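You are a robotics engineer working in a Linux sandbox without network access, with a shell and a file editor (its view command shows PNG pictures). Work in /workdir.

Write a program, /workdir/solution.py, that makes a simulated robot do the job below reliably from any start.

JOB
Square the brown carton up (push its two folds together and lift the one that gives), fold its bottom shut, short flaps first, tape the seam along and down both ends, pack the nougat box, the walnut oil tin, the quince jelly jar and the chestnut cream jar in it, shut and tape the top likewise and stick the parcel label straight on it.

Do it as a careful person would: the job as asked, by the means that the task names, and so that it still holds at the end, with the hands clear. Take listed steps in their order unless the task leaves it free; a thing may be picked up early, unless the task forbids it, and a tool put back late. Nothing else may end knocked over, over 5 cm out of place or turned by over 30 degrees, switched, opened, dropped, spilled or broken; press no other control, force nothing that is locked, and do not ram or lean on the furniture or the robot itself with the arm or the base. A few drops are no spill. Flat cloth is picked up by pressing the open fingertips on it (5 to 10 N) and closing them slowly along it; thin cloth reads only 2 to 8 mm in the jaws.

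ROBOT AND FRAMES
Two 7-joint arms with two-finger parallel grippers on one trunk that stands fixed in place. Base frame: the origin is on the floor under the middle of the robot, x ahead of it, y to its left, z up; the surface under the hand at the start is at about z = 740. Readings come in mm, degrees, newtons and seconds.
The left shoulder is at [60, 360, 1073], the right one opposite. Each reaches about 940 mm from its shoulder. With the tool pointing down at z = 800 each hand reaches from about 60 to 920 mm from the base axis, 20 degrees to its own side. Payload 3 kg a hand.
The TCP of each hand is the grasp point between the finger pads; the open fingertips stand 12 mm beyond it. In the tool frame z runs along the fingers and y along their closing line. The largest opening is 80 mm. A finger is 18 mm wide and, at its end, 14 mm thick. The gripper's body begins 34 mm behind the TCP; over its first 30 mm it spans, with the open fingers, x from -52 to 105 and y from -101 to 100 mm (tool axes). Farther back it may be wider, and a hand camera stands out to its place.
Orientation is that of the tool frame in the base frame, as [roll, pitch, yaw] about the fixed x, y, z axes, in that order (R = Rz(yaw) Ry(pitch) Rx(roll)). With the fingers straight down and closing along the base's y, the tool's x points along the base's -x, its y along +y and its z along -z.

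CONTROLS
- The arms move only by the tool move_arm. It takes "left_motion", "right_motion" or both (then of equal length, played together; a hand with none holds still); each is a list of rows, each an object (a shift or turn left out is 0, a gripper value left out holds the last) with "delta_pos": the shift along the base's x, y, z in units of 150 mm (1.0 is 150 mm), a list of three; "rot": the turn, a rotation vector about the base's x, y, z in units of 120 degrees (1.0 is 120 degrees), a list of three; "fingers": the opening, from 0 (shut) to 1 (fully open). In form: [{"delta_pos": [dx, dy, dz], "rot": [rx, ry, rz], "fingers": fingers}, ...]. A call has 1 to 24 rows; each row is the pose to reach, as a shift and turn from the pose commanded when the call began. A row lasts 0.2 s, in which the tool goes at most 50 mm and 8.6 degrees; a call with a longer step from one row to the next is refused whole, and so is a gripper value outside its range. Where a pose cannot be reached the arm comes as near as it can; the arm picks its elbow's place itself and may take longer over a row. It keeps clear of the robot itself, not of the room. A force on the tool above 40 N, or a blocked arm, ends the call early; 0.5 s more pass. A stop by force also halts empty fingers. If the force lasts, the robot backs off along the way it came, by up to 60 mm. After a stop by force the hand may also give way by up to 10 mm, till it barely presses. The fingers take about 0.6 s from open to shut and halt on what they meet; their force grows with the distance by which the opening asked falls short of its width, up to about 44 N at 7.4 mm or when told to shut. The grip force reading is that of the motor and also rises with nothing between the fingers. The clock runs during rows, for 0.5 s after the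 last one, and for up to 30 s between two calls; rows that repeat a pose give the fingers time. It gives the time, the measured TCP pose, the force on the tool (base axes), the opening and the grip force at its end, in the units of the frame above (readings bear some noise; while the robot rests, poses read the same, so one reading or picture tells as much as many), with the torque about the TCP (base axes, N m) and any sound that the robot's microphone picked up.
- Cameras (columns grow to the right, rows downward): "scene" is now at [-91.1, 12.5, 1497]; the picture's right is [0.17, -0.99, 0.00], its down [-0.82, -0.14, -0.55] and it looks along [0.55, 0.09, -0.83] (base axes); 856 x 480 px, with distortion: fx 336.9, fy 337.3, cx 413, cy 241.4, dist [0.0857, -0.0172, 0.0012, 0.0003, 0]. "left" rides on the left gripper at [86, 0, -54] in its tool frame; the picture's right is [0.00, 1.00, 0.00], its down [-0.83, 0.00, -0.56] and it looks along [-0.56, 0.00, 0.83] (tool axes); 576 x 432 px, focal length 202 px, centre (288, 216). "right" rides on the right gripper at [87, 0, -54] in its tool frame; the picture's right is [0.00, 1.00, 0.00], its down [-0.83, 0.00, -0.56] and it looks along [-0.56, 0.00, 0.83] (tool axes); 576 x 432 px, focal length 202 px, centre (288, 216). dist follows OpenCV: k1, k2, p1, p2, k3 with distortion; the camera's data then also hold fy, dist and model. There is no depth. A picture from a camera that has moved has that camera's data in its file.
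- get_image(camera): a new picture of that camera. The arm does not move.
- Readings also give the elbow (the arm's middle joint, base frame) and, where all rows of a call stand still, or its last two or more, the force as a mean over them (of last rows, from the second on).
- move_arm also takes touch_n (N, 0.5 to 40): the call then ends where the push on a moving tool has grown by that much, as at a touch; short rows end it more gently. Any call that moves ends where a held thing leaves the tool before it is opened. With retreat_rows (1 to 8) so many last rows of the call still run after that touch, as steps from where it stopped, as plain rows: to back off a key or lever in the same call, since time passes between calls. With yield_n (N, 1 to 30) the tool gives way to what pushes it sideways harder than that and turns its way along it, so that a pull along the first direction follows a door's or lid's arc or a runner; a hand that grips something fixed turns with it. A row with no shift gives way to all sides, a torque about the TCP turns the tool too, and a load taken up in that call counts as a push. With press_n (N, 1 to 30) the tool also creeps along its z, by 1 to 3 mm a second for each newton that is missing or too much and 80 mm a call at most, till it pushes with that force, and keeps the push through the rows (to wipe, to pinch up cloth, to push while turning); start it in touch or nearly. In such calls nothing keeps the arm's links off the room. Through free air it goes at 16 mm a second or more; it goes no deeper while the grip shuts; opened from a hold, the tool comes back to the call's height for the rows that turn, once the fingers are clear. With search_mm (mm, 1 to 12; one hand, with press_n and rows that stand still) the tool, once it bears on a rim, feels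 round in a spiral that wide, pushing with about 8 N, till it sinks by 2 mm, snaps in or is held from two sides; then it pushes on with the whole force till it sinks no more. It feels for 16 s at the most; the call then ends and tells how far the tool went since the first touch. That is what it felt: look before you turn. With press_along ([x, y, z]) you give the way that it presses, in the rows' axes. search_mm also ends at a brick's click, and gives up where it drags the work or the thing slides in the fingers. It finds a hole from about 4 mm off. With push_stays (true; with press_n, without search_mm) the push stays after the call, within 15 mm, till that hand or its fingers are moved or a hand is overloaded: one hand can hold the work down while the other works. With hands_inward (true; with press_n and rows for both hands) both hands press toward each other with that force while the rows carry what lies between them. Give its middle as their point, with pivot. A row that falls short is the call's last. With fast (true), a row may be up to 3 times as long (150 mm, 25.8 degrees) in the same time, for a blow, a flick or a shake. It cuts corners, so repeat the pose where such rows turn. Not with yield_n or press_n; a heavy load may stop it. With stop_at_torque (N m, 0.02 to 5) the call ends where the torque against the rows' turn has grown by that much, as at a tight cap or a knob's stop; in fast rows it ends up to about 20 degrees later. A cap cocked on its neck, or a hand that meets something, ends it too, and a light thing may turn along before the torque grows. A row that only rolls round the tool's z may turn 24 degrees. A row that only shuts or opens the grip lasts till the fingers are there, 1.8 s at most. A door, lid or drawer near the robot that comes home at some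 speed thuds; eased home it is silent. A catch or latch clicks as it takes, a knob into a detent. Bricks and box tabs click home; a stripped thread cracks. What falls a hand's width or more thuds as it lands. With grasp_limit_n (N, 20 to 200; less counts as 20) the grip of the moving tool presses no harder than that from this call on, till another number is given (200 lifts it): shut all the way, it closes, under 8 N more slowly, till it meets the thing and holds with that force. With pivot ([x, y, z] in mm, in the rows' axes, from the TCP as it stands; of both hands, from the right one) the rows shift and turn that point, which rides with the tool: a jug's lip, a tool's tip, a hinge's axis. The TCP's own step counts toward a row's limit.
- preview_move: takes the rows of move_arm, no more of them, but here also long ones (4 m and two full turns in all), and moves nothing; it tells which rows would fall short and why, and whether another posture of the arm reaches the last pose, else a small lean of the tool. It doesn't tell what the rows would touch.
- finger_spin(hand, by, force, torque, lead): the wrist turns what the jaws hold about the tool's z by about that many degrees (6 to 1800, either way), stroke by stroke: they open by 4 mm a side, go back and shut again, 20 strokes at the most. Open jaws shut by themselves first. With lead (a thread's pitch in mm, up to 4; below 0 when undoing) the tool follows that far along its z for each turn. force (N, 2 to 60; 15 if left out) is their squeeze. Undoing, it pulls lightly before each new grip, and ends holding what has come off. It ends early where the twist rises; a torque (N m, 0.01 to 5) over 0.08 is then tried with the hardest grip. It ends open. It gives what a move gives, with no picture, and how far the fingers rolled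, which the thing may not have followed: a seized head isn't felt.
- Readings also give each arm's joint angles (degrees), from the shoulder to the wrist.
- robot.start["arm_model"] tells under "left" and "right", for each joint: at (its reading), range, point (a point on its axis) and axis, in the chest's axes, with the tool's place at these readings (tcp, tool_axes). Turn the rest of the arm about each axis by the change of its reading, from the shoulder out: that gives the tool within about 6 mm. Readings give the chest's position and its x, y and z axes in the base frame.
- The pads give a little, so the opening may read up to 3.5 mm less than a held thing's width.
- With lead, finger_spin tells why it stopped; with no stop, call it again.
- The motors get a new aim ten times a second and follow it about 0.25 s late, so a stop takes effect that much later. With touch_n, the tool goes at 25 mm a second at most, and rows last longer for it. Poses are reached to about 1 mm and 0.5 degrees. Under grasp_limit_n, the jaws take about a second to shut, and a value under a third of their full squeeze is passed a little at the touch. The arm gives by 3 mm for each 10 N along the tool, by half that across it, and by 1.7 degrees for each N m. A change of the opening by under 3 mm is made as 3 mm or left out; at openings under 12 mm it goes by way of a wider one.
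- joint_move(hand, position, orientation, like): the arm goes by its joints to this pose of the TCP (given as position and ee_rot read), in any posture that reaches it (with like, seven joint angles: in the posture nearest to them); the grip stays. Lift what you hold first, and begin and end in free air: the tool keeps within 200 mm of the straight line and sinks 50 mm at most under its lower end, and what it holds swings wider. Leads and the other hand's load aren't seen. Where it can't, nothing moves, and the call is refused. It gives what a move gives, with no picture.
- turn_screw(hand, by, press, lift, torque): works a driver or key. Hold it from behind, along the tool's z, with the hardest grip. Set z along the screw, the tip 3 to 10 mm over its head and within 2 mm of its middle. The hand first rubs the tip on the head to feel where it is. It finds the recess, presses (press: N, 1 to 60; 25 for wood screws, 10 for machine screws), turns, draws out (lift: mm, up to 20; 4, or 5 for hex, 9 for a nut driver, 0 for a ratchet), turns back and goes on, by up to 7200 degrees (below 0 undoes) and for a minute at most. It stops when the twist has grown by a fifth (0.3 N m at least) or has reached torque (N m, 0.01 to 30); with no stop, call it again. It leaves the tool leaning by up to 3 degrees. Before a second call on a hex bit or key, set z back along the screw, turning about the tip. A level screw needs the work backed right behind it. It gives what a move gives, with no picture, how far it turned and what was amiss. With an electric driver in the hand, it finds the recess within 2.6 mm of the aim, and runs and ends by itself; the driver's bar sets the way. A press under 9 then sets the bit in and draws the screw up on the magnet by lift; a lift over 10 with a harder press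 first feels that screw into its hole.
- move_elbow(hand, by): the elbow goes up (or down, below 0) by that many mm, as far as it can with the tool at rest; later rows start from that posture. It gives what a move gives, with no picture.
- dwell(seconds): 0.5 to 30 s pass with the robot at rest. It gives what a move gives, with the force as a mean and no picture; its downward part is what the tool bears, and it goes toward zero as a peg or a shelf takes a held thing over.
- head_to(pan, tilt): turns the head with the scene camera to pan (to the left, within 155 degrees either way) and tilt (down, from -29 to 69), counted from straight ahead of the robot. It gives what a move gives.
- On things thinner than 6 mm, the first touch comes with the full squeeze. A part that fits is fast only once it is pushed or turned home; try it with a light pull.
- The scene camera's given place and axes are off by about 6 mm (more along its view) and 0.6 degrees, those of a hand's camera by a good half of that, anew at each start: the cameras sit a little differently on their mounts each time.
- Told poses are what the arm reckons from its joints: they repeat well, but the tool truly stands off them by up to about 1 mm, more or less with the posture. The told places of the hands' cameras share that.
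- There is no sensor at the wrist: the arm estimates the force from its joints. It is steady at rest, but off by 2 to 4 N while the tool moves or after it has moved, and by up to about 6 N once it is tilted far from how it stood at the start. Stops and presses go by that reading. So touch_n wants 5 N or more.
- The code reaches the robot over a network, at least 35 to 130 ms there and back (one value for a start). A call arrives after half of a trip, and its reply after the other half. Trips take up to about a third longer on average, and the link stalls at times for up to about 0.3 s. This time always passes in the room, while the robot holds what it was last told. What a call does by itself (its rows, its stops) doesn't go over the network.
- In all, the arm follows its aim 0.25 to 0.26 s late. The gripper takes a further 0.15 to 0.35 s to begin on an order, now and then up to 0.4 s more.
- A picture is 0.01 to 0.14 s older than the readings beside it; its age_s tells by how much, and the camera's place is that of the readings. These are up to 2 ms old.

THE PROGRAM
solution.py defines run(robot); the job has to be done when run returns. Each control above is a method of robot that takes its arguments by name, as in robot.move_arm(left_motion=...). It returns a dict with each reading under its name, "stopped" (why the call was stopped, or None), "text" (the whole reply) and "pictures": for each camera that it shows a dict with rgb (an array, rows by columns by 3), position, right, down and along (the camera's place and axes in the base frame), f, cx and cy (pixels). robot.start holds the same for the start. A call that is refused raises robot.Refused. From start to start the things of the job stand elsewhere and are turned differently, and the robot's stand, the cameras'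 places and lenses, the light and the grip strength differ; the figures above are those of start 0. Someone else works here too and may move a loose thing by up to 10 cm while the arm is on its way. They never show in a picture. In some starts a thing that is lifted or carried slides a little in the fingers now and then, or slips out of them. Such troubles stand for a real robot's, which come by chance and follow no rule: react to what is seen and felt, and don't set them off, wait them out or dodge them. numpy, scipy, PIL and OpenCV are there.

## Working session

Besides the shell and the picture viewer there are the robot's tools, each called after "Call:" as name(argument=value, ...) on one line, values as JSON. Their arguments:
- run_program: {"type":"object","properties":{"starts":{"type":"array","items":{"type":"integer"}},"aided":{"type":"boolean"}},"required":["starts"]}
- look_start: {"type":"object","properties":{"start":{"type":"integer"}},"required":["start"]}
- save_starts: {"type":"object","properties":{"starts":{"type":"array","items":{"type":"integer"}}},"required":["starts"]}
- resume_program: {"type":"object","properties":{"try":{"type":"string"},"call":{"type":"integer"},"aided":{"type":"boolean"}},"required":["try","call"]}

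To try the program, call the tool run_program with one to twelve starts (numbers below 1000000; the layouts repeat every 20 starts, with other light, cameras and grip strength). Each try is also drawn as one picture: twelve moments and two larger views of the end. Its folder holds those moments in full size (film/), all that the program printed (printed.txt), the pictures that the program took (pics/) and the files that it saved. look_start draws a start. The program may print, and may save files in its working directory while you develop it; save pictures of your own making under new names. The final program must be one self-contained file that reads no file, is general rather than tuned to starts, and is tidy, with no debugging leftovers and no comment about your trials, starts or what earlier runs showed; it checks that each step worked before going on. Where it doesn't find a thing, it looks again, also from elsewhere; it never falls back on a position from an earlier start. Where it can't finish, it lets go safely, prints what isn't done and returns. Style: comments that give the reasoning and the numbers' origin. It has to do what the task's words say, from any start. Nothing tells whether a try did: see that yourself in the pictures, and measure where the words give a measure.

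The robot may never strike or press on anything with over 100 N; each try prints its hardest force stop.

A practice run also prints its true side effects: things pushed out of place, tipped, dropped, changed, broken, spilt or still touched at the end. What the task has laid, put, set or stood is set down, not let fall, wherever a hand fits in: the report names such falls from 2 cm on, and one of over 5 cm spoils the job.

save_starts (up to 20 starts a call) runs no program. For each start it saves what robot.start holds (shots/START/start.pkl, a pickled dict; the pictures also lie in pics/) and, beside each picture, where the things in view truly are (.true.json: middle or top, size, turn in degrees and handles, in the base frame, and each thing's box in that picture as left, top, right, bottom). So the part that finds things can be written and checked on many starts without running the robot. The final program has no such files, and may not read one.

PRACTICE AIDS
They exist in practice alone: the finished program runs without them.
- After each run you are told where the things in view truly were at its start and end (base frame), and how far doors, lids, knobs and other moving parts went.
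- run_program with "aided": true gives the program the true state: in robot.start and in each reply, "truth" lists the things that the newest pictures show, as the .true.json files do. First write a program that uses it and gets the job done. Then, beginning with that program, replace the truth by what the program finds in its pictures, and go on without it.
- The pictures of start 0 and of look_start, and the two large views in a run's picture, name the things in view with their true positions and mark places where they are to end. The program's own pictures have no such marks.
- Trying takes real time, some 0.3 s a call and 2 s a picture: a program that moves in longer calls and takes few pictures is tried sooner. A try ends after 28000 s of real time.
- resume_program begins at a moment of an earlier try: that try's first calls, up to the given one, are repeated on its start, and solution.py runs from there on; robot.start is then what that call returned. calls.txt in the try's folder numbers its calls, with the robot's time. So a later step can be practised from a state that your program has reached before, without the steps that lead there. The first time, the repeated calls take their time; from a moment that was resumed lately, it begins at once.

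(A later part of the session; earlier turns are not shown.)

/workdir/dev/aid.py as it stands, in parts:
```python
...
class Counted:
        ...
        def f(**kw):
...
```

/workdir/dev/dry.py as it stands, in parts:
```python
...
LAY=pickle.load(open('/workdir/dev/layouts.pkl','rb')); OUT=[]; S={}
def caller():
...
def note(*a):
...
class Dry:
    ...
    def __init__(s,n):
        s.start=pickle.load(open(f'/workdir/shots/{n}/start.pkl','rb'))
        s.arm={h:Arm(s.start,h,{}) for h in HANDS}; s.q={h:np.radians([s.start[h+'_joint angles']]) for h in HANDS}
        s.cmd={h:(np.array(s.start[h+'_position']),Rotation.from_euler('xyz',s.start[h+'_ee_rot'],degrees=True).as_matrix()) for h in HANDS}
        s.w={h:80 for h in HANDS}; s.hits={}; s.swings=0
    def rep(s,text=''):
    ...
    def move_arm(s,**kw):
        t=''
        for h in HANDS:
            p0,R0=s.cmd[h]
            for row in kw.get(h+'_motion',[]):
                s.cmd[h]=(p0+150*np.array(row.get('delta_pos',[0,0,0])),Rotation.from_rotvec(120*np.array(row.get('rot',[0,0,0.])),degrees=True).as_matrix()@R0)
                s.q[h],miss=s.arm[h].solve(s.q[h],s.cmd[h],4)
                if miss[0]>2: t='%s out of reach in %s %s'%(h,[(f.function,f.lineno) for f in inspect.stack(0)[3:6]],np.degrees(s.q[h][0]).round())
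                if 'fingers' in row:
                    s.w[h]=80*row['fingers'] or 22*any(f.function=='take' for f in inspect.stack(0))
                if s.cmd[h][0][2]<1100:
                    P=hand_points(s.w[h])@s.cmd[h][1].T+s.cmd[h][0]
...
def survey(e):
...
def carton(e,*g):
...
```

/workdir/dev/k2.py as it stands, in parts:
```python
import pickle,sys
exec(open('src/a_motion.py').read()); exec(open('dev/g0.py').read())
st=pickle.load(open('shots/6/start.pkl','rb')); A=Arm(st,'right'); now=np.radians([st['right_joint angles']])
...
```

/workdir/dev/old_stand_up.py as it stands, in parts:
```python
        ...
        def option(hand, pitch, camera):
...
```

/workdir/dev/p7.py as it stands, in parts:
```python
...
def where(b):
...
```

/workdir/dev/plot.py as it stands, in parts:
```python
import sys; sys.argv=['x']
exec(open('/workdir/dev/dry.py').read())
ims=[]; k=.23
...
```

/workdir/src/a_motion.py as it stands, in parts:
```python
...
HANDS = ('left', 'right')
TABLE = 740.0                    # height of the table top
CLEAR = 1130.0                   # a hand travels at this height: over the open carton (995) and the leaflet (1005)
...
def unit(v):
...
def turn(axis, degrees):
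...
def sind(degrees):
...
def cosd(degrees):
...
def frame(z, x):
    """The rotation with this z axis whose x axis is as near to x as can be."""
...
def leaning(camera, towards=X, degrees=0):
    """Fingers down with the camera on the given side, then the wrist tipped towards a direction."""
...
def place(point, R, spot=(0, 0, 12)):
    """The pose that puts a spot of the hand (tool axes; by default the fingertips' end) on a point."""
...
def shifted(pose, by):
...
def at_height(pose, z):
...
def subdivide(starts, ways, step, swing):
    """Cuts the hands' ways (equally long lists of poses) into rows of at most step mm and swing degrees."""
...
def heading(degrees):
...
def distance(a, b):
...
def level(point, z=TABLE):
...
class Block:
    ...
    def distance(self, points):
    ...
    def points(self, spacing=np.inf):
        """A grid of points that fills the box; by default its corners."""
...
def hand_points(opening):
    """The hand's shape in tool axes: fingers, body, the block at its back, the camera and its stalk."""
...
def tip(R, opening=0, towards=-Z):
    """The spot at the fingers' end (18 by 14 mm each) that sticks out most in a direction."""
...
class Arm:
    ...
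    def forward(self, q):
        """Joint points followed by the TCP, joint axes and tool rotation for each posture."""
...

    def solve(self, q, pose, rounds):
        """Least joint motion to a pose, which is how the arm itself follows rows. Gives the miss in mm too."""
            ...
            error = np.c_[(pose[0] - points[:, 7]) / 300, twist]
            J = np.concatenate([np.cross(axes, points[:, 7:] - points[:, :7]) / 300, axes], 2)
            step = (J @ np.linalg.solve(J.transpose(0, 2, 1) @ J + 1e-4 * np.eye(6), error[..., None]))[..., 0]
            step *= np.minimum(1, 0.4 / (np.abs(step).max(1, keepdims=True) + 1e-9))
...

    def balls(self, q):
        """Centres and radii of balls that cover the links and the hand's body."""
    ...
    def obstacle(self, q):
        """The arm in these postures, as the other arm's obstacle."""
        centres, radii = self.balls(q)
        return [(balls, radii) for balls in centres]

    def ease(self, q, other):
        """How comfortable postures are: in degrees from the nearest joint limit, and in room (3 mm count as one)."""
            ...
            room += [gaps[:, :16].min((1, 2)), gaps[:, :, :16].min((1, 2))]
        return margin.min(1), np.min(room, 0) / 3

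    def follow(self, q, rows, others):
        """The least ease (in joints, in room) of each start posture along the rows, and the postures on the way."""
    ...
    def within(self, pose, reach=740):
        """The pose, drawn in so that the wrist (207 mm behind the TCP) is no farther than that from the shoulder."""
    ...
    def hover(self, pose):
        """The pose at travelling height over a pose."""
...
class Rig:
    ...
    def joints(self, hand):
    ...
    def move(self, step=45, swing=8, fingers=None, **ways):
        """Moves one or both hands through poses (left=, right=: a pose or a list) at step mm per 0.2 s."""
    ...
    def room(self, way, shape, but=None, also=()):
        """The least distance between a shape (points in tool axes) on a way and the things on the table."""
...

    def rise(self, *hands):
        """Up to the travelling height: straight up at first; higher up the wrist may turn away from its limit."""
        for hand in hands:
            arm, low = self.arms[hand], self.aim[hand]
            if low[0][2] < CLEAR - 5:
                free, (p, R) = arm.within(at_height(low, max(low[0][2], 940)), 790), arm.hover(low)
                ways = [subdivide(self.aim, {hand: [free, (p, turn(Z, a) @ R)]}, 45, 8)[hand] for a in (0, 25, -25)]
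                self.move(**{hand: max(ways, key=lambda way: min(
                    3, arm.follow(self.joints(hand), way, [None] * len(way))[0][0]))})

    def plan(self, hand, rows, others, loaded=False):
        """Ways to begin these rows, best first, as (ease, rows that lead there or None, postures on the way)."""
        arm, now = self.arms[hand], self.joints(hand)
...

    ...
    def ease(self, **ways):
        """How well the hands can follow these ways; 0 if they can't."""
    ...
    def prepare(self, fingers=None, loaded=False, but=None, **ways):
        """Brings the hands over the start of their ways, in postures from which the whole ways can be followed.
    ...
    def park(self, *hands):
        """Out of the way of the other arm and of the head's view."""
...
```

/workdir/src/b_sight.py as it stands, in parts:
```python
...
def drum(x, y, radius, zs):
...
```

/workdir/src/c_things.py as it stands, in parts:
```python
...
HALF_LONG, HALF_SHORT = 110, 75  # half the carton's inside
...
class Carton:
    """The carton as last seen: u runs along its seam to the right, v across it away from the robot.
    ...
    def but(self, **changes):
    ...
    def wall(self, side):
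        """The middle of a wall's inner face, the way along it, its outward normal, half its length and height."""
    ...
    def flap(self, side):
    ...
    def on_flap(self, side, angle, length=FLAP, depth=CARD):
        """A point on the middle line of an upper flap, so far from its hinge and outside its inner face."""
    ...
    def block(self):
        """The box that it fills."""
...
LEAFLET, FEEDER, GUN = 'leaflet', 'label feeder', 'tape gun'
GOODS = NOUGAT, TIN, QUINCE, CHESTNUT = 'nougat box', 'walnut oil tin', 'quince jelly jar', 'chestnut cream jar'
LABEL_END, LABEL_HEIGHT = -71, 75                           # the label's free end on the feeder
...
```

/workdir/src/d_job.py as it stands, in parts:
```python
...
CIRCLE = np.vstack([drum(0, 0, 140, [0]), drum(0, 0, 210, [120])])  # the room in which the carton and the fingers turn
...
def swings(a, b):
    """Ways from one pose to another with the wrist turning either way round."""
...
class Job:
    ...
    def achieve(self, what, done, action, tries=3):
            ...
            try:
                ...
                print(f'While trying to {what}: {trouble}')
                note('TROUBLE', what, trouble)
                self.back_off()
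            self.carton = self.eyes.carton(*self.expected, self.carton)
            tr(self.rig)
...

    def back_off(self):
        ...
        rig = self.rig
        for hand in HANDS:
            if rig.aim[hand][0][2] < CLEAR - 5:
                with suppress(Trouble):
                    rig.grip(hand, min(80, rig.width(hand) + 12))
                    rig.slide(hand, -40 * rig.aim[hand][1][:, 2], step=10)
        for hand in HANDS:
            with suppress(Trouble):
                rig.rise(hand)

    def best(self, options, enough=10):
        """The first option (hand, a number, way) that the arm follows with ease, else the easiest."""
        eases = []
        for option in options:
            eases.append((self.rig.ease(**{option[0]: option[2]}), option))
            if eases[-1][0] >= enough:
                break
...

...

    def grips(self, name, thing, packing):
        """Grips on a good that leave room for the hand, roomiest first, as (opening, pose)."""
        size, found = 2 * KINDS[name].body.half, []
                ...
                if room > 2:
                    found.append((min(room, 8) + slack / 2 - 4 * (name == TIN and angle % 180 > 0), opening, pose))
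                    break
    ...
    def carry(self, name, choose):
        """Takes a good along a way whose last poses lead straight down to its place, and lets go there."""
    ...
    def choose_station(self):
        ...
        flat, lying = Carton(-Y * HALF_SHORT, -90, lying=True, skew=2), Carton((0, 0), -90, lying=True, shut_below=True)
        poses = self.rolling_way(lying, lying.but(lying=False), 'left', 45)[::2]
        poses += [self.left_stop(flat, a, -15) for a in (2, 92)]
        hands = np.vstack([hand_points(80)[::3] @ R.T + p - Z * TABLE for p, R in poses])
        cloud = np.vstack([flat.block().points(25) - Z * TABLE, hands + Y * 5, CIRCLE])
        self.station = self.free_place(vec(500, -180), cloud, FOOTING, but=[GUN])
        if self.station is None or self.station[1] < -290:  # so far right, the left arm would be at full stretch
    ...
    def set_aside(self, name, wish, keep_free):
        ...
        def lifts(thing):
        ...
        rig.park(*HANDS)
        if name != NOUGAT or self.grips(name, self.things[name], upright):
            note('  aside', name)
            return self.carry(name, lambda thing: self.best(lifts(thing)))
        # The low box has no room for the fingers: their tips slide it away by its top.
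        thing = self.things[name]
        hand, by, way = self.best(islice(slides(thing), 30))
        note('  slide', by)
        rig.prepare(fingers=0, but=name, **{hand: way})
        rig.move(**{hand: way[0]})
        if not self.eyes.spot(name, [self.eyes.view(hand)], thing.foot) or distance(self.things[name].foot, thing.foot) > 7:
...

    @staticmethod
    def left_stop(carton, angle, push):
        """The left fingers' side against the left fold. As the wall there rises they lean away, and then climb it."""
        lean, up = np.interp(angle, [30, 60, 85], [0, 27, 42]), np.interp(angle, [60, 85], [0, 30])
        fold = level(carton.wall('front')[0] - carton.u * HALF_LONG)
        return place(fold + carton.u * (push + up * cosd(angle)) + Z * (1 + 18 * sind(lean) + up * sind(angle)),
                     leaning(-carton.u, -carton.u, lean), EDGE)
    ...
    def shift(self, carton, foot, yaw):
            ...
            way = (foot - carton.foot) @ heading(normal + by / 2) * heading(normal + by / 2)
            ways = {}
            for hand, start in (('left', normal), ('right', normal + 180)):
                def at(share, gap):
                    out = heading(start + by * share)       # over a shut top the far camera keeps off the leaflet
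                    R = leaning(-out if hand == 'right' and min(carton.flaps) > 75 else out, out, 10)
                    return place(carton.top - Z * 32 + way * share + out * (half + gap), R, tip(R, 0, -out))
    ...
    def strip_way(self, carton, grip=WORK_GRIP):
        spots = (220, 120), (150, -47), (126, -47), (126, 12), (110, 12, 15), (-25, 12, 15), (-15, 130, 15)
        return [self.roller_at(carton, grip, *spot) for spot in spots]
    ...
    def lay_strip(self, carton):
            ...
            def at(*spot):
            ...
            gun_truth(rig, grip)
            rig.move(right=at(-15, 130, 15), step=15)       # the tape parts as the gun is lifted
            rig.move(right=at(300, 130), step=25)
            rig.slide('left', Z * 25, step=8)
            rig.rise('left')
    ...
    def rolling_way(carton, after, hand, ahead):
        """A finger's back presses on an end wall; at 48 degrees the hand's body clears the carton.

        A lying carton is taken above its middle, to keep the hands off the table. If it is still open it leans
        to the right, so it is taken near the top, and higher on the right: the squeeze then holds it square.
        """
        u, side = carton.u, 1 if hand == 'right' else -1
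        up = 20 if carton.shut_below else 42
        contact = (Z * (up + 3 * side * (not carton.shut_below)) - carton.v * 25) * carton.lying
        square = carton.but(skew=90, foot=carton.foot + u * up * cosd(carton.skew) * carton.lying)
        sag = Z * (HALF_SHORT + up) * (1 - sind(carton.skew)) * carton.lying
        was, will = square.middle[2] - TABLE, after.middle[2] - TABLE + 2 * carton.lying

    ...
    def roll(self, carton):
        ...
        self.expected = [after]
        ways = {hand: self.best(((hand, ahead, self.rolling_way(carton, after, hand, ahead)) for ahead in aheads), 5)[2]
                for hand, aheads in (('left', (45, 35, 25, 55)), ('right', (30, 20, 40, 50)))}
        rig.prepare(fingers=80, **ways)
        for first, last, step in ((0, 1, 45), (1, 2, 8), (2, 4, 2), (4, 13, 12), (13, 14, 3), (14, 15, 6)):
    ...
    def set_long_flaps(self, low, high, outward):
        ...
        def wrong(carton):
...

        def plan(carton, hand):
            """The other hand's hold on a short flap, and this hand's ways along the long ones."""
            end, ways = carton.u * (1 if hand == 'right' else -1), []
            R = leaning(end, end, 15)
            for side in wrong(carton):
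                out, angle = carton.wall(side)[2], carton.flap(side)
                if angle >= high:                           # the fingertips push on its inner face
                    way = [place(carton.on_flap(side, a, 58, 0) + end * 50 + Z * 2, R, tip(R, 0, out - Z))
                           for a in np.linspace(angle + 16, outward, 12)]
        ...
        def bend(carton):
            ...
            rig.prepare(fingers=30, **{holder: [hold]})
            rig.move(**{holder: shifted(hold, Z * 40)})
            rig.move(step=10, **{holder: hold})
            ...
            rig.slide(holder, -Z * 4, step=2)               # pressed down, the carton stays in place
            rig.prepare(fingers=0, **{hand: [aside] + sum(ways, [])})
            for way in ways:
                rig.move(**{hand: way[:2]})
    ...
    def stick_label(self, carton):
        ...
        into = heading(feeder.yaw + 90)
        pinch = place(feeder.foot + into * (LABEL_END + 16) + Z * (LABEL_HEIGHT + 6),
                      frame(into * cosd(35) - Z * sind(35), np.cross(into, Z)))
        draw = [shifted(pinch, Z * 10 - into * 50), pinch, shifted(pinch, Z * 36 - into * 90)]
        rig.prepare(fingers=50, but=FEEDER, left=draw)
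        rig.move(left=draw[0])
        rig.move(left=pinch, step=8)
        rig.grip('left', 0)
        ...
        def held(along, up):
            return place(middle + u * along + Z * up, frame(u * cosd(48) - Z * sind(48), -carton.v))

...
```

```bash
cd /workdir && sed -n 1539p solution.py; python3 - <<'EOF'
p='dev/dry.py'; s=open(p).read()
s=s.replace("                if 'fingers' in row:","                if os.environ.get('TRACE') and caller() in os.environ['TRACE'].split(','): s.log.append('%s %s %s %s %.0f'%(caller(),h[0],s.cmd[h][0].round(),np.degrees(s.q[h][0]).round(),miss[0]))\n                if miss[0]>2 and s.log: sys.stdout.write('\\n'.join(s.log[-int(os.environ.get('N',60))::3])+'\\n'); os._exit(sys.stdout.flush() or 0)\n                if 'fingers' in row:")
s=s.replace("s.hits={};","s.hits={}; s.log=[];")
open(p,'w').write(s)
EOF
TRACE=stow,lay_strip N=75 dev/dd 0 1
```

```text
            rig.move(right=at(300, 130), step=25)
stow l [ 504. -260.  842.] [ 35.  56.  30.  76. -48.  53. -98.] 0
stow l [ 504. -260.  812.] [ 36.  59.  29.  75. -49.  51. -98.] 0
stow l [ 506. -260.  802.] [ 36.  60.  29.  74. -50.  50. -97.] 0
stow l [ 506. -260.  792.] [ 36.  61.  28.  73. -50.  50. -97.] 0
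stow l [ 504. -260.  812.] [ 36.  59.  29.  75. -49.  51. -98.] 0
stow l [ 504. -260.  857.] [ 35.  54.  31.  76. -47.  54. -99.] 0
stow r [ 390. -620. 1130.] [-32. -25.  -6. 135.  -3.  69. -36.] 0
stow l [ 346.  102. 1044.] [-23. -52.  58. 147.  44.  73.  -7.] 0
stow l [346. 102. 915.] [-30. -42.  79. 154.  56.  53. -10.] 0
stow l [346. 102. 852.] [-43. -37.  96. 154.  63.  42. -14.] 0
stow l [346. 102. 814.] [-53. -37. 109. 152.  70.  37. -19.] 0
stow l [346. 102. 812.] [-54. -37. 110. 152.  70.  37. -19.] 0
stow l [346. 102. 842.] [-46. -35. 100. 153.  64.  39. -15.] 0
stow l [346. 102. 921.] [-28. -40.  76. 154.  53.  51.  -8.] 0
stow l [ 346.  102. 1000.] [-22. -47.  62. 150.  45.  65.  -6.] 0
stow l [ 356.   74. 1000.] [-22. -40.  64. 147.  41.  61. -23.] 0
stow l [ 366.   47. 1000.] [-23. -33.  66. 143.  36.  57. -40.] 0
stow l [ 376.   19. 1000.] [-24. -25.  69. 139.  29.  54. -55.] 0
stow l [ 386.   -8. 1000.] [-27. -16.  74. 134.  20.  52. -70.] 0
stow l [ 396.  -36. 1000.] [-45.  -2.  94. 130.   3.  50. -79.] 0
stow l [ 406.  -63. 1000.] [ -61.  -13.  109.  124.   16.   53. -109.] 0
stow l [ 416.  -91. 1000.] [ -70.  -18.  119.  118.   19.   55. -133.] 0
stow l [ 426. -118. 1000.] [ -78.  -22.  126.  111.   21.   57. -156.] 0
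stow l [ 437. -146. 1000.] [ -85.  -25.  133.  105.   21.   60. -177.] 0
stow l [ 447. -173. 1000.] [ -91.  -29.  138.   97.   21.   62. -199.] 0
lay_strip r [ 501. -316. 1015.] [  26.  -22.  -33.  159.  105.   41. -106.] 0
lay_strip r [ 501. -316. 1027.] [  26.  -24.  -32.  159.  103.   39. -104.] 0
lay_strip r [ 501. -315. 1039.] [  26.  -26.  -31.  159.  101.   38. -101.] 0
lay_strip r [ 505. -323. 1044.] [  25.  -26.  -32.  158.   99.   38. -100.] 0
lay_strip r [ 507. -326. 1055.] [ 25. -27. -31. 158.  97.  37. -97.] 0
lay_strip r [ 504. -320. 1069.] [ 25. -30. -29. 158.  96.  34. -95.] 0
lay_strip r [ 496. -307. 1077.] [ 25. -33. -25. 159.  99.  29. -98.] 0
lay_strip r [ 488. -293. 1085.] [  26.  -35.  -21.  160.  102.   25. -101.] 0
lay_strip r [ 480. -280. 1092.] [  26.  -37.  -17.  161.  105.   21. -104.] 0
lay_strip r [ 473. -266. 1100.] [  26.  -38.  -12.  161.  109.   17. -108.] 0
lay_strip r [ 467. -258. 1091.] [  25.  -37.  -10.  161.  115.   17. -113.] 0
lay_strip r [ 460. -245. 1091.] [  25.  -38.   -7.  161.  119.   16. -115.] 0
lay_strip r [ 453. -232. 1091.] [  26.  -38.   -5.  162.  123.   15. -116.] 0
lay_strip r [ 445. -219. 1091.] [  25.  -38.   -2.  162.  126.   14. -117.] 0
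lay_strip r [ 438. -206. 1091.] [  25.  -39.    1.  162.  130.   13. -118.] 0
lay_strip r [ 431. -194. 1091.] [  25.  -39.    4.  161.  134.   13. -119.] 0
lay_strip r [ 423. -181. 1091.] [  24.  -39.    8.  161.  138.   12. -120.] 0
lay_strip r [ 416. -168. 1091.] [  24.  -39.   11.  161.  141.   11. -121.] 0
lay_strip r [ 408. -155. 1091.] [  23.  -39.   14.  160.  145.   11. -122.] 0
lay_strip r [ 404. -148. 1104.] [  25.  -40.   14.  159.  145.    8. -120.] 0
lay_strip r [ 406. -150. 1145.] [  34.  -41.    7.  155.  137.   -0. -115.] 0
lay_strip r [ 407. -153. 1185.] [  45.  -43.   -2.  151.  131.   -9. -113.] 0
lay_strip r [ 421. -176. 1210.] [  57.  -46.  -14.  147.  127.  -17. -116.] 0
lay_strip r [ 457. -240. 1203.] [  70.  -55.  -34.  145.  123.  -22. -126.] 0
lay_strip r [ 494. -303. 1196.] [  79.  -66.  -48.  138.  122.  -30. -137.] 0
```

```bash
cd /workdir && python3 - <<'EOF'
p='src/a_motion.py'; s=open(p).read()
s=s.replace('''    def solve(self, q, pose, rounds):''','''    @staticmethod
    def jacobian(points, axes):
        """Each joint's effect on the tool, with 300 mm counted as one radian."""
        return np.concatenate([np.cross(axes, points[:, 7:] - points[:, :7]) / 300, axes], 2)

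    def solve(self, q, pose, rounds):''')
s=s.replace("            J = np.concatenate([np.cross(axes, points[:, 7:] - points[:, :7]) / 300, axes], 2)\n","            J = self.jacobian(points, axes)\n")
s=s.replace('''        centres, radii = self.balls(q)
        base = self.points[0]
''','''        agility = np.linalg.svd(self.jacobian(*self.forward(q)[:2]), compute_uv=False)[:, -1]      # 0 where singular
        centres, radii = self.balls(q)
        base = self.points[0]
''')
s=s.replace("return margin.min(1), np.min(room, 0) / 3","return np.minimum(margin.min(1), 120 * agility - 4), np.min(room, 0) / 3")
open(p,'w').write(s)

p='src/d_job.py'; s=open(p).read()
s=s.replace("spots = (220, 120), (150, -47), (126, -47), (126, 12), (110, 12, 15), (-25, 12, 15), (-15, 130, 15)",
"spots = [(220, 120), (150, -47), (126, -47), (126, 12), (110, 12, 15), (-25, 12, 15), (-5, 112, 25), (220, 120)]")
s=s.replace('''            rig.move(right=at(-15, 130, 15), step=15)       # the tape parts as the gun is lifted
            rig.move(right=at(300, 130), step=25)
''','''            rig.move(right=at(-5, 112, 25), step=15)        # the tape parts as the gun is lifted
            rig.move(right=at(220, 120), step=25)
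''')
s=s.replace('''        for hand in HANDS:
            for opening, grip in self.grips(name, thing, packing)[:6]:
                end = (carton.foot + axes @ packing.slot + camera * packing.offset + Z * (grip[0][2] - TABLE),
                       leaning(camera, -camera, packing.lean))
                entry = shifted(end, -axes @ unit(level(packing.slot, 0)) * (2 if name == TIN else 7))
                for way in swings(at_height(grip, 1000), at_height(entry, 1000)):
                    if self.rig.room(way, hand_points(opening)) > 10:
                        yield hand, opening, [grip] + way + [shifted(entry, Z * 110), shifted(entry, Z * 20), end]
''','''        for far_round, hand, (opening, grip) in product((0, 1), HANDS, self.grips(name, thing, packing, camera)[:6]):
            end = (carton.foot + axes @ packing.slot + camera * packing.offset + Z * (grip[0][2] - TABLE),
                   leaning(camera, -camera, packing.lean))
            entry = shifted(end, -axes @ unit(level(packing.slot, 0)) * (2 if name == TIN else 7))
            way = swings(at_height(grip, 1000), at_height(entry, 1000))[far_round]
            if self.rig.room(way, hand_points(opening)) > 10:
                yield hand, opening, [grip] + way + [shifted(entry, Z * 110), shifted(entry, Z * 20), end]
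''')
s=s.replace('''    def grips(self, name, thing, packing):
        """Grips on a good that leave room for the hand, roomiest first, as (opening, pose)."""''','''    def grips(self, name, thing, packing, camera=-X):
        """Grips on a good, as (opening, pose): first those with the most room and the camera on the given side."""''')
s=s.replace("found.append((min(room, 8) + slack / 2 - 4 * (name == TIN and angle % 180 > 0), opening, pose))",
"""edgewise = name == TIN and angle % 180 > 0
                    found.append((min(room, 8) + slack / 2 + 2 * along @ camera - 6 * edgewise, opening, pose))""")
s=s.replace('''        up = 20 if carton.shut_below else 42
        contact = (Z * (up + 3 * side * (not carton.shut_below)) - carton.v * 25) * carton.lying
        square = carton.but(skew=90, foot=carton.foot + u * up * cosd(carton.skew) * carton.lying)
        sag = Z * (HALF_SHORT + up) * (1 - sind(carton.skew)) * carton.lying
''','''        leans = carton.lying and not carton.shut_below
        up = 42 if leans else 25 * carton.lying
        contact = Z * (up + 3 * side * leans) - carton.v * 34
        square = carton.but(skew=90, foot=carton.foot + u * up * cosd(carton.skew) * leans)
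        sag = Z * (HALF_SHORT + up) * (1 - sind(carton.skew)) * leans
''')
s=s.replace("A lying carton is taken above its middle, to keep the hands off the table. If it is still open it leans\n        to the right, so it is taken near the top, and higher on the right: the squeeze then holds it square.",
"It presses off the middle, to keep the hand off the table. The carton that is still open leans to the right,\n        so it is taken near the top, and higher on the right: the squeeze then holds it square.")
s=s.replace('''        hands = np.vstack([hand_points(80)[::3] @ R.T + p - Z * TABLE for p, R in poses])
        cloud = np.vstack([flat.block().points(25) - Z * TABLE, hands + Y * 5, CIRCLE])
''','''        shape = np.vstack([hand_points(80)[::3], drum(0, 0, 55, (-130, -200))])            # with the wrist
        hands = np.vstack([shape @ R.T + p - Z * TABLE for p, R in poses])
        cloud = np.vstack([flat.block().points(25) - Z * TABLE, hands + Y * 8, CIRCLE])
''')
s=s.replace('''            R = leaning(end, end, 15)
            for side in wrong(carton):
                out, angle = carton.wall(side)[2], carton.flap(side)
''','''            for side in wrong(carton):
                out, angle = carton.wall(side)[2], carton.flap(side)
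                R = turn(carton.u, 12 * (side == 'back')) @ leaning(end, end, 15)         # away from the leaflet
''')
s=s.replace('''        ways = {hand: self.best(((hand, ahead, self.rolling_way(carton, after, hand, ahead)) for ahead in aheads), 5)[2]
                for hand, aheads in (('left', (45, 35, 25, 55)), ('right', (30, 20, 40, 50)))}
''','''        ways = {}
        for hand, aheads in (('left', (45, 35, 25, 55)), ('right', (30, 20, 40, 50))):
            options = [(hand, ahead, self.rolling_way(carton, after, hand, ahead)) for ahead in aheads]
            ways[hand] = self.best((option for option in options if rig.room(option[2], hand_points(80)) > 3), 6)[2]
''')
open(p,'w').write(s)
EOF
dev/rs; cat > /tmp/t.py <<'EOF'
import sys; sys.argv=['x']
exec(open('/workdir/dev/dry.py').read())
W=sys.stdout.write
for n in (12,1,0,14,5,19,15,2):
    S.update(L=LAY[n]); job=Job(Counted(Dry(n))); rig=job.rig; job.eyes.survey(); f=job.things[FEEDER]
    for g in GOODS: del job.things[g]
    into=heading(f.yaw+90); W('%d %s %d: '%(n,f.foot[:2],f.yaw))
    for cam in (1,-1):
      for pitch in (35,50):
        for phi in (0,25,-25):
            pinch=place(f.foot+into*(LABEL_END+16)+Z*81,frame(into*cosd(pitch)-Z*sind(pitch),cam*np.cross(into,Z))@turn(Y,phi))
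            W('%d '%rig.ease(left=[shifted(pinch,Z*10-into*50),pinch,shifted(pinch,Z*36-into*90)]))
        W('| ')
    W('\n')
EOF
python3 /tmp/t.py
```

```text
12 [418.6 172.1] -95: 0 0 3 | 0 0 3 | 0 4 0 | 0 4 0 | 
1 [471.9 134.4] -78: 13 7 21 | 14 8 25 | 13 21 7 | 14 25 8 | 
0 [493.8 139.6] -79: 14 3 21 | 15 10 25 | 14 21 3 | 15 25 10 | 
14 [518.6  60. ] -90: 21 0 21 | 20 13 21 | 22 21 0 | 22 25 14 | 
5 [565.5  27.4] -68: 23 21 21 | 27 20 25 | 23 21 21 | 27 25 21 | 
19 [761.7 145.5] -97: 9 16 21 | 14 19 4 | 9 21 12 | 12 25 18 | 
15 [668.8  31.8] -65: 23 21 21 | 26 22 25 | 23 21 21 | 26 25 21 | 
2 [589.  145.8] -75: 23 2 21 | 21 13 24 | 23 21 2 | 27 25 17 | 
```

```bash
cd /workdir && sed -i 's/for n in (12,1,0,14,5,19,15,2)/for n in (12,1)/; s/for pitch in (35,50)/for pitch in (25,35,50,60)/; s/for phi in (0,25,-25)/for phi in (-25*cam,-35*cam,-45*cam,-60*cam)/' /tmp/t.py && python3 /tmp/t.py
```

```text
12 [418.6 172.1] -95: 3 10 13 9 | 3 10 17 12 | 3 10 17 14 | 4 10 17 15 | 3 10 13 9 | 4 10 17 12 | 4 10 17 14 | 4 10 17 15 | 
1 [471.9 134.4] -78: 16 14 13 9 | 21 19 17 12 | 25 22 18 14 | 23 22 19 15 | 16 14 13 9 | 21 19 17 12 | 25 22 18 14 | 26 23 19 15 | 
```

```bash
cd /workdir && python3 - <<'EOF'
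p='src/d_job.py'; s=open(p).read()
a=s.index("        pinch = place(feeder.foot + into"); b=s.index("        rig.prepare(fingers=50, but=FEEDER")
s=s[:a]+'''
        def drawing(askew):
            """The hand may come askew in the label's plane, where its own base is in the way."""
            pinch = place(feeder.foot + into * (LABEL_END + 16 + askew / 15) + Z * (LABEL_HEIGHT + 6),
                          frame(into * cosd(35) - Z * sind(35), np.cross(into, Z)) @ turn(Y, askew))
            return [shifted(pinch, Z * 10 - into * 50), pinch, shifted(pinch, Z * 36 - into * 90)]

        _, askew, draw = self.best((('left', askew, drawing(askew)) for askew in (0, -25, -38)), 8)
'''+s[b:]
s=s.replace("rig.move(left=pinch, step=8)","rig.move(left=draw[1], step=8)")
s=s.replace('''            return place(middle + u * along + Z * up, frame(u * cosd(48) - Z * sind(48), -carton.v))''','''            return place(middle + u * (along + askew / 4) + Z * up,
                         frame(u * cosd(48) - Z * sind(48), -carton.v) @ turn(Y, askew))''')
open(p,'w').write(s)
EOF
dev/rs; cat > /tmp/t.py <<'EOF'
exec(open('/workdir/dev/V.py').read())
c=Carton((0,0),-90,False,True,flaps=[90]*4); u=c.u; middle=c.top-c.v*37
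for askew in (0,-25,-38):
    print([round(c.block().distance(hand_points(0)@R.T+p).min()) for p,R in [place(middle + u * (along + askew / 4) + Z * up,frame(u * cosd(48) - Z * sind(48), -c.v) @ turn(Y, askew)) for along,up in ((-13,52),(-17,46),(-21,40))]])
EOF
python3 /tmp/t.py; WHY=1 dev/dd 0 1 5 12 4 10 2 3 7 8
```

```text
[19, 16, 15]
[10, 8, 6]
[3, 5, 3]
0 (66s): station [ 460. -270.] table; gun [ 550. -750.] -165; tape at [ 460. -170.] -60; stow:best0=0;   aside nougat box; TROUBLE stick the label on left out of reach in [('move', 299), ('rise', 341), ('park', 442)] [-35.  28. 112. 120. 123. -33. -45.]; GAVE UP could not stick the label on | HITS {}
5 (70s): station [ 460. -370.] table;   aside walnut oil tin; gun [ 420. -870.] -165; tape at [ 460. -210.] -60; stow:best0=0;   slide [80. 97.]; bend:best2=3; tape at [ 460. -190.] -60; gun [ 429. -592.] 26 | HITS {}
4 (84s): station [ 480. -240.] table; gun [ 440. -740.] -165; tape at [ 480. -170.] -60; stow:best0=0; set_aside:best0=0; TROUBLE pack the nougat box neither arm finds a way; GAVE UP could not pack the nougat box | HITS {}
2 (58s): station [ 500. -250.] table; gun [ 590. -730.] -165; tape at [ 500. -170.] -60; gun [ 475. -437.] 16 | HITS {}
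7 (60s): station [ 490. -260.] table; gun [ 560. -750.] -165; tape at [ 490. -170.] -60; gun [ 484. -509.] 33 | HITS {}
1 (67s): station [ 380. -260.] table;   aside walnut oil tin;   aside chestnut cream jar; gun [ 350. -760.] -165; tape at [ 380. -120.] -60; 
   WHY bend left other -9 row 23/37 at [ 335. -216. 1000.] q [ 11.  23.  56. 115. -19.  39. -14.]
; bend1645:l NONE; TROUBLE bend the long flaps the left arm has no posture for this step; stow:best0=0;   slide [  11. -142.]; 
   WHY bend left other -22 row 19/32 at [ 314. -216.  968.] q [ -6.  69.  89. 114. -81.  68.  19.]
; tape at [ 380. -100.] -50; gun [ 401. -617.] 13 | HITS {}
12 (76s): station [ 500. -230.] table; gun [ 640. -700.] -165; tape at [ 500. -170.] -60; stow:best0=0;   slide [ -21. -134.]; 
   WHY stick_label left room 18 row 7/9 at [ 443. -160.  894.] q [-56. -64. 118. 124.  37.  -1.  98.]
; stick_label1737:l 1; gun [ 453. -449.] 15 | HITS {}
10 (61s): station [ 500. -250.] table;   aside walnut oil tin; gun [ 460. -750.] -165; tape at [ 500. -170.] -60; gun [ 411. -544.] 11 | HITS {}
3 (55s): station [ 490. -260.] table; gun [ 510. -760.] -165; tape at [ 490. -170.] -60; gun [ 577. -506.] 1 | HITS {}
8 (57s): station [ 510. -280.] table; gun [ 470. -780.] -165; tape at [ 510. -170.] -60; roll:best0=0; TROUBLE turn the carton over neither arm finds a way; gun [ 551. -581.] 8 | HITS {}
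```

```bash
cd /workdir && python3 - <<'EOF'
p='src/a_motion.py'; s=open(p).read()
a=s.index("    def rise(self, *hands):"); b=s.index("    def plan(self, hand")
s=s[:a]+'''    def rise(self, *hands):
        """Up to the travelling height: straight up at first; higher up the wrist may turn away from its limits."""
        for hand in hands:
            arm, low = self.arms[hand], self.aim[hand]
            if low[0][2] < CLEAR - 5:
                free, R = arm.within(at_height(low, max(low[0][2], 940)), 790), low[1]
                ends = [R, frame(-Z, R[:, 0] + 1e-3 * X), turn(Z, 25) @ R, turn(Z, -25) @ R]
                ways = [subdivide(self.aim, {hand: [free, arm.hover((low[0], end))]}, 45, 8)[hand] for end in ends]
                self.move(**{hand: max(ways, key=lambda way: min(
                    6, arm.follow(self.joints(hand), way, [None] * len(way))[0][0]))})

'''+s[b:]
open(p,'w').write(s)
p='src/d_job.py'; s=open(p).read()
s=s.replace('''                note('TROUBLE', what, trouble)
''','''                note('TROUBLE', what, trouble)
                self.expected *= not isinstance(trouble, Cramped)
''')
s=s.replace('''        if name != NOUGAT or self.grips(name, self.things[name], upright):
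            note('  aside', name)
            return self.carry(name, lambda thing: self.best(lifts(thing)))
        # The low box has no room for the fingers: their tips slide it away by its top.
''','''        try:
            note('  aside', name)
            return self.carry(name, lambda thing: self.best(lifts(thing)))
        except Cramped:
            if name != NOUGAT:
                raise
        # Where the low box leaves no room for the fingers, their tips slide it away by its top.
''')
s=s.replace('''        poses = self.rolling_way(lying, lying.but(lying=False), 'left', 45)[::2]
''','''        poses = self.rolling_way(lying, lying.but(lying=False), 'left', 45)[::2]
        poses += self.rolling_way(Carton((0, 0), -90, lying=False), lying, 'left', 45)[::2]
''')
a=s.index("        def plan(carton, hand):"); b=s.index("            rig.move(**{holder: shifted(hold, Z * 40)})")
s=s[:a]+'''        def plan(carton, hand, lean):
            """The other hand's hold on a short flap, and this hand's ways along the long ones."""
            end, ways = carton.u * (1 if hand == 'right' else -1), []
            for side in wrong(carton):
                out, angle = carton.wall(side)[2], carton.flap(side)
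                R = turn(carton.u, 12 * (side == 'back')) @ leaning(end, end, 15)         # away from the leaflet
                if angle >= high:                           # the fingertips push on its inner face
                    way = [place(carton.on_flap(side, a, 58, 0) + end * 50 + Z * 2, R, tip(R, 0, out - Z))
                           for a in np.linspace(angle + 16, outward, 12)]
                else:                                       # the fingers' back pushes on its free edge
                    way = [place(carton.on_flap(side, a) + end * 50 - Z * 14, R, tip(R, 0, -out - Z))
                           for a in np.linspace(angle, 8, 8)]
                    way.insert(0, shifted(way[0], out * 14))
                ways.append([at_height(way[0], 1000), shifted(way[0], Z * 50)] + way)
            hold = carton.middle - end * 111.7 + Z * 113, leaning(-carton.v, -carton.v, lean)
            whole = [shifted(ways[0][0], end * 170)] + sum(ways, [])
            return hand, hold, ways, {hand: whole, HANDS[hand == 'left']: [hold] * len(whole)}

        def bend(carton):
            rig = self.rig
            self.expected = [carton.but(flaps=np.where([1, 0, 1, 0], outward / 2 + 1, carton.flaps))]
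            rig.park(*HANDS)
            plans = [plan(carton, hand, lean) for hand, lean in (('right', 20), ('left', 0), ('right', 0), ('left', -15))]
            hand, hold, ways, both = self.best(plans, 6)
            holder, aside = HANDS[hand == 'left'], both[hand][0]
            rig.prepare(fingers=0, **both)
            rig.grip(holder, 30)
'''+s[b:]
s=s.replace("            rig.prepare(fingers=0, **{hand: [aside] + sum(ways, [])})\n","")
s=s.replace('''        """The first option (hand, a number, way) that the arm follows with ease, else the easiest."""
        eases = []
        for option in options:
            eases.append((self.rig.ease(**{option[0]: option[2]}), option))
''','''        """The first option (hand, ..., its way or both hands' ways) that is followed with ease, else the easiest."""
        eases = []
        for option in options:
            ways = option[-1] if isinstance(option[-1], dict) else {option[0]: option[-1]}
            eases.append((self.rig.ease(**ways), option))
''')
s=s.replace("hand, hold, ways, both = self.best(plans, 6)","hand, hold, ways, both = self.best((p for p in plans if rig.room(p[-1][p[0]], hand_points(0)) > 3), 6)")
open(p,'w').write(s)
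EOF
WHY=1 dev/dd 0 1 4 8 11 14 16 17 18 6
```

```text
0 (65s): station [ 460. -270.] table; gun [ 550. -750.] -165; tape at [ 460. -170.] -60; stow:best0=0;   aside nougat box; TROUBLE stick the label on left out of reach in [('move', 299), ('rise', 342), ('park', 443)] [-101.    8.  154.  149.   -7.   10.   90.]; GAVE UP could not stick the label on | HITS {}
4 (79s): station [ 480. -240.] table; gun [ 440. -740.] -165; tape at [ 480. -170.] -60; stow:best0=0;   aside nougat box; set_aside:best0=0; TROUBLE pack the nougat box neither arm finds a way; GAVE UP could not pack the nougat box | HITS {}
11 (57s): station [ 500. -330.] table; gun [ 590. -810.] -165; tape at [ 500. -170.] -60; gun [ 570. -519.] 9 | HITS {}
16 (58s): station [ 480. -240.] table; gun [ 440. -740.] -165; tape at [ 480. -170.] -60; stow:best0=0;   aside nougat box; set_aside:best0=0;   slide [25. 33.]; gun [ 421. -472.] 10 | HITS {}
18 (61s): station [ 510. -290.] table; gun [ 510. -790.] -165; tape at [ 510. -170.] -60; stow:best0=0;   aside nougat box; set_aside:best0=0;   slide [-18.  14.]; gun [ 649. -526.] 13 | HITS {'set_aside/labe': 2}
1 (75s): station [ 380. -260.] table;   aside walnut oil tin;   aside chestnut cream jar; gun [ 350. -760.] -165; tape at [ 380. -120.] -60; stow:best0=0;   aside nougat box; set_aside:best0=0;   slide [  11. -142.]; tape at [ 380. -100.] -50; gun [ 401. -617.] 13 | HITS {}
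8 (57s): station [ 520. -290.] table; gun [ 480. -790.] -165; tape at [ 520. -170.] -60; gun [ 551. -581.] 8 | HITS {}
14 (63s): station [ 480. -340.] table; gun [ 440. -840.] -165; tape at [ 480. -170.] -60; stow:best0=0;   aside nougat box; set_aside:best0=0;   slide [ 111. -135.]; gun [ 413. -573.] -2 | HITS {'set_aside/labe': 2}
17 (51s): station [ 500. -200.] table; gun [ 460. -700.] -165; tape at [ 500. -170.] -60; gun [ 588. -451.] 2 | HITS {}
6 (55s): station [ 510. -270.] table; gun [ 470. -770.] -165; tape at [ 510. -170.] -60; gun [ 514. -526.] 10 | HITS {}
```

```bash
cd /workdir && wc -l src/*.py dev/*.py && cat dev/rs && cat dev/show && cat dev/dd
```

```text
   450 src/a_motion.py
   219 src/b_sight.py
   286 src/c_things.py
   819 src/d_job.py
    42 dev/V.py
   101 dev/aid.py
    23 dev/arm.py
    11 dev/bench_spot.py
   105 dev/dry.py
    21 dev/e1.py
    36 dev/e10.py
    26 dev/e10b.py
    42 dev/e11.py
    22 dev/e12.py
    58 dev/e13.py
    45 dev/e14.py
    47 dev/e15.py
    48 dev/e16.py
    55 dev/e17.py
    13 dev/e18.py
    10 dev/e1b.py
    23 dev/e2.py
    34 dev/e3.py
    19 dev/e4.py
    18 dev/e5.py
    28 dev/e6.py
    16 dev/e7.py
    15 dev/e8.py
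    35 dev/e9.py
    10 dev/f1.py
    23 dev/f2.py
    16 dev/f3.py
    20 dev/f4.py
    16 dev/f5.py
    15 dev/f6.py
    17 dev/f7.py
    30 dev/f8.py
    10 dev/filt.py
    35 dev/fitself.py
     9 dev/g0.py
    24 dev/geo.py
    19 dev/h1.py
    11 dev/h2.py
    20 dev/h3.py
    16 dev/h4.py
    23 dev/h5.py
    18 dev/h6.py
    16 dev/h7.py
    19 dev/h8.py
    23 dev/k1.py
    18 dev/k2.py
    31 dev/kin.py
    13 dev/lay.py
    91 dev/lib0.py
    21 dev/m.py
    29 dev/mklay.py
   274 dev/old_motion.py
    24 dev/old_stand_up.py
    29 dev/p1.py
    23 dev/p2.py
    39 dev/p3.py
    66 dev/p4.py
    53 dev/p5.py
    61 dev/p6.py
    45 dev/p7.py
    15 dev/plot.py
    18 dev/q1.py
    22 dev/s1.py
    11 dev/sv.py
    20 dev/vt.py
  3960 total
#!/usr/bin/env python3
# rs [TRYDIR STEP] [until=K] : builds the development solution.py, optionally resuming from a checkpoint
import sys,glob,pickle,base64,os
os.chdir('/workdir')
s=''.join(open(f).read() for f in sorted(glob.glob('src/[a-d]_*.py'))+['dev/aid.py'])
a=[x for x in sys.argv[1:] if '=' not in x]
for x in sys.argv[1:]:
    if '=' in x: s+='\n%s=%s\n'%(x.split("=")[0].upper(),x.split("=",1)[1])
if a:
    d=glob.glob('runs/%s*'%a[0])[0]; raw=open(f'{d}/ck_{a[1]}.pkl','rb').read()
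    s+='\nRESUME=%r\n'%base64.b64encode(raw); print(os.path.basename(d),'call',pickle.loads(raw)['n'])
open('solution.py','w').write(s); compile(s,'solution.py','exec')
#!/bin/bash
# show [run prefix] : a run's log, without the routine lines
cd /workdir; for d in $(ls -d runs/${1:-$(ls runs | tail -1 | cut -c1-3)}*); do echo "## $d"; python3 dev/filt.py $d/log.txt; done
#!/bin/bash
cd /workdir; dev/rs; export OMP_NUM_THREADS=1; a=(); b=(); i=0; for s in "$@"; do if ((i++%2)); then b+=($s); else a+=($s); fi; done
(python3 dev/dry.py ${a[@]} > /tmp/d1 2>&1 & python3 dev/dry.py ${b[@]} > /tmp/d2 2>&1; wait); cat /tmp/d1 /tmp/d2 | cut -c1-900
```

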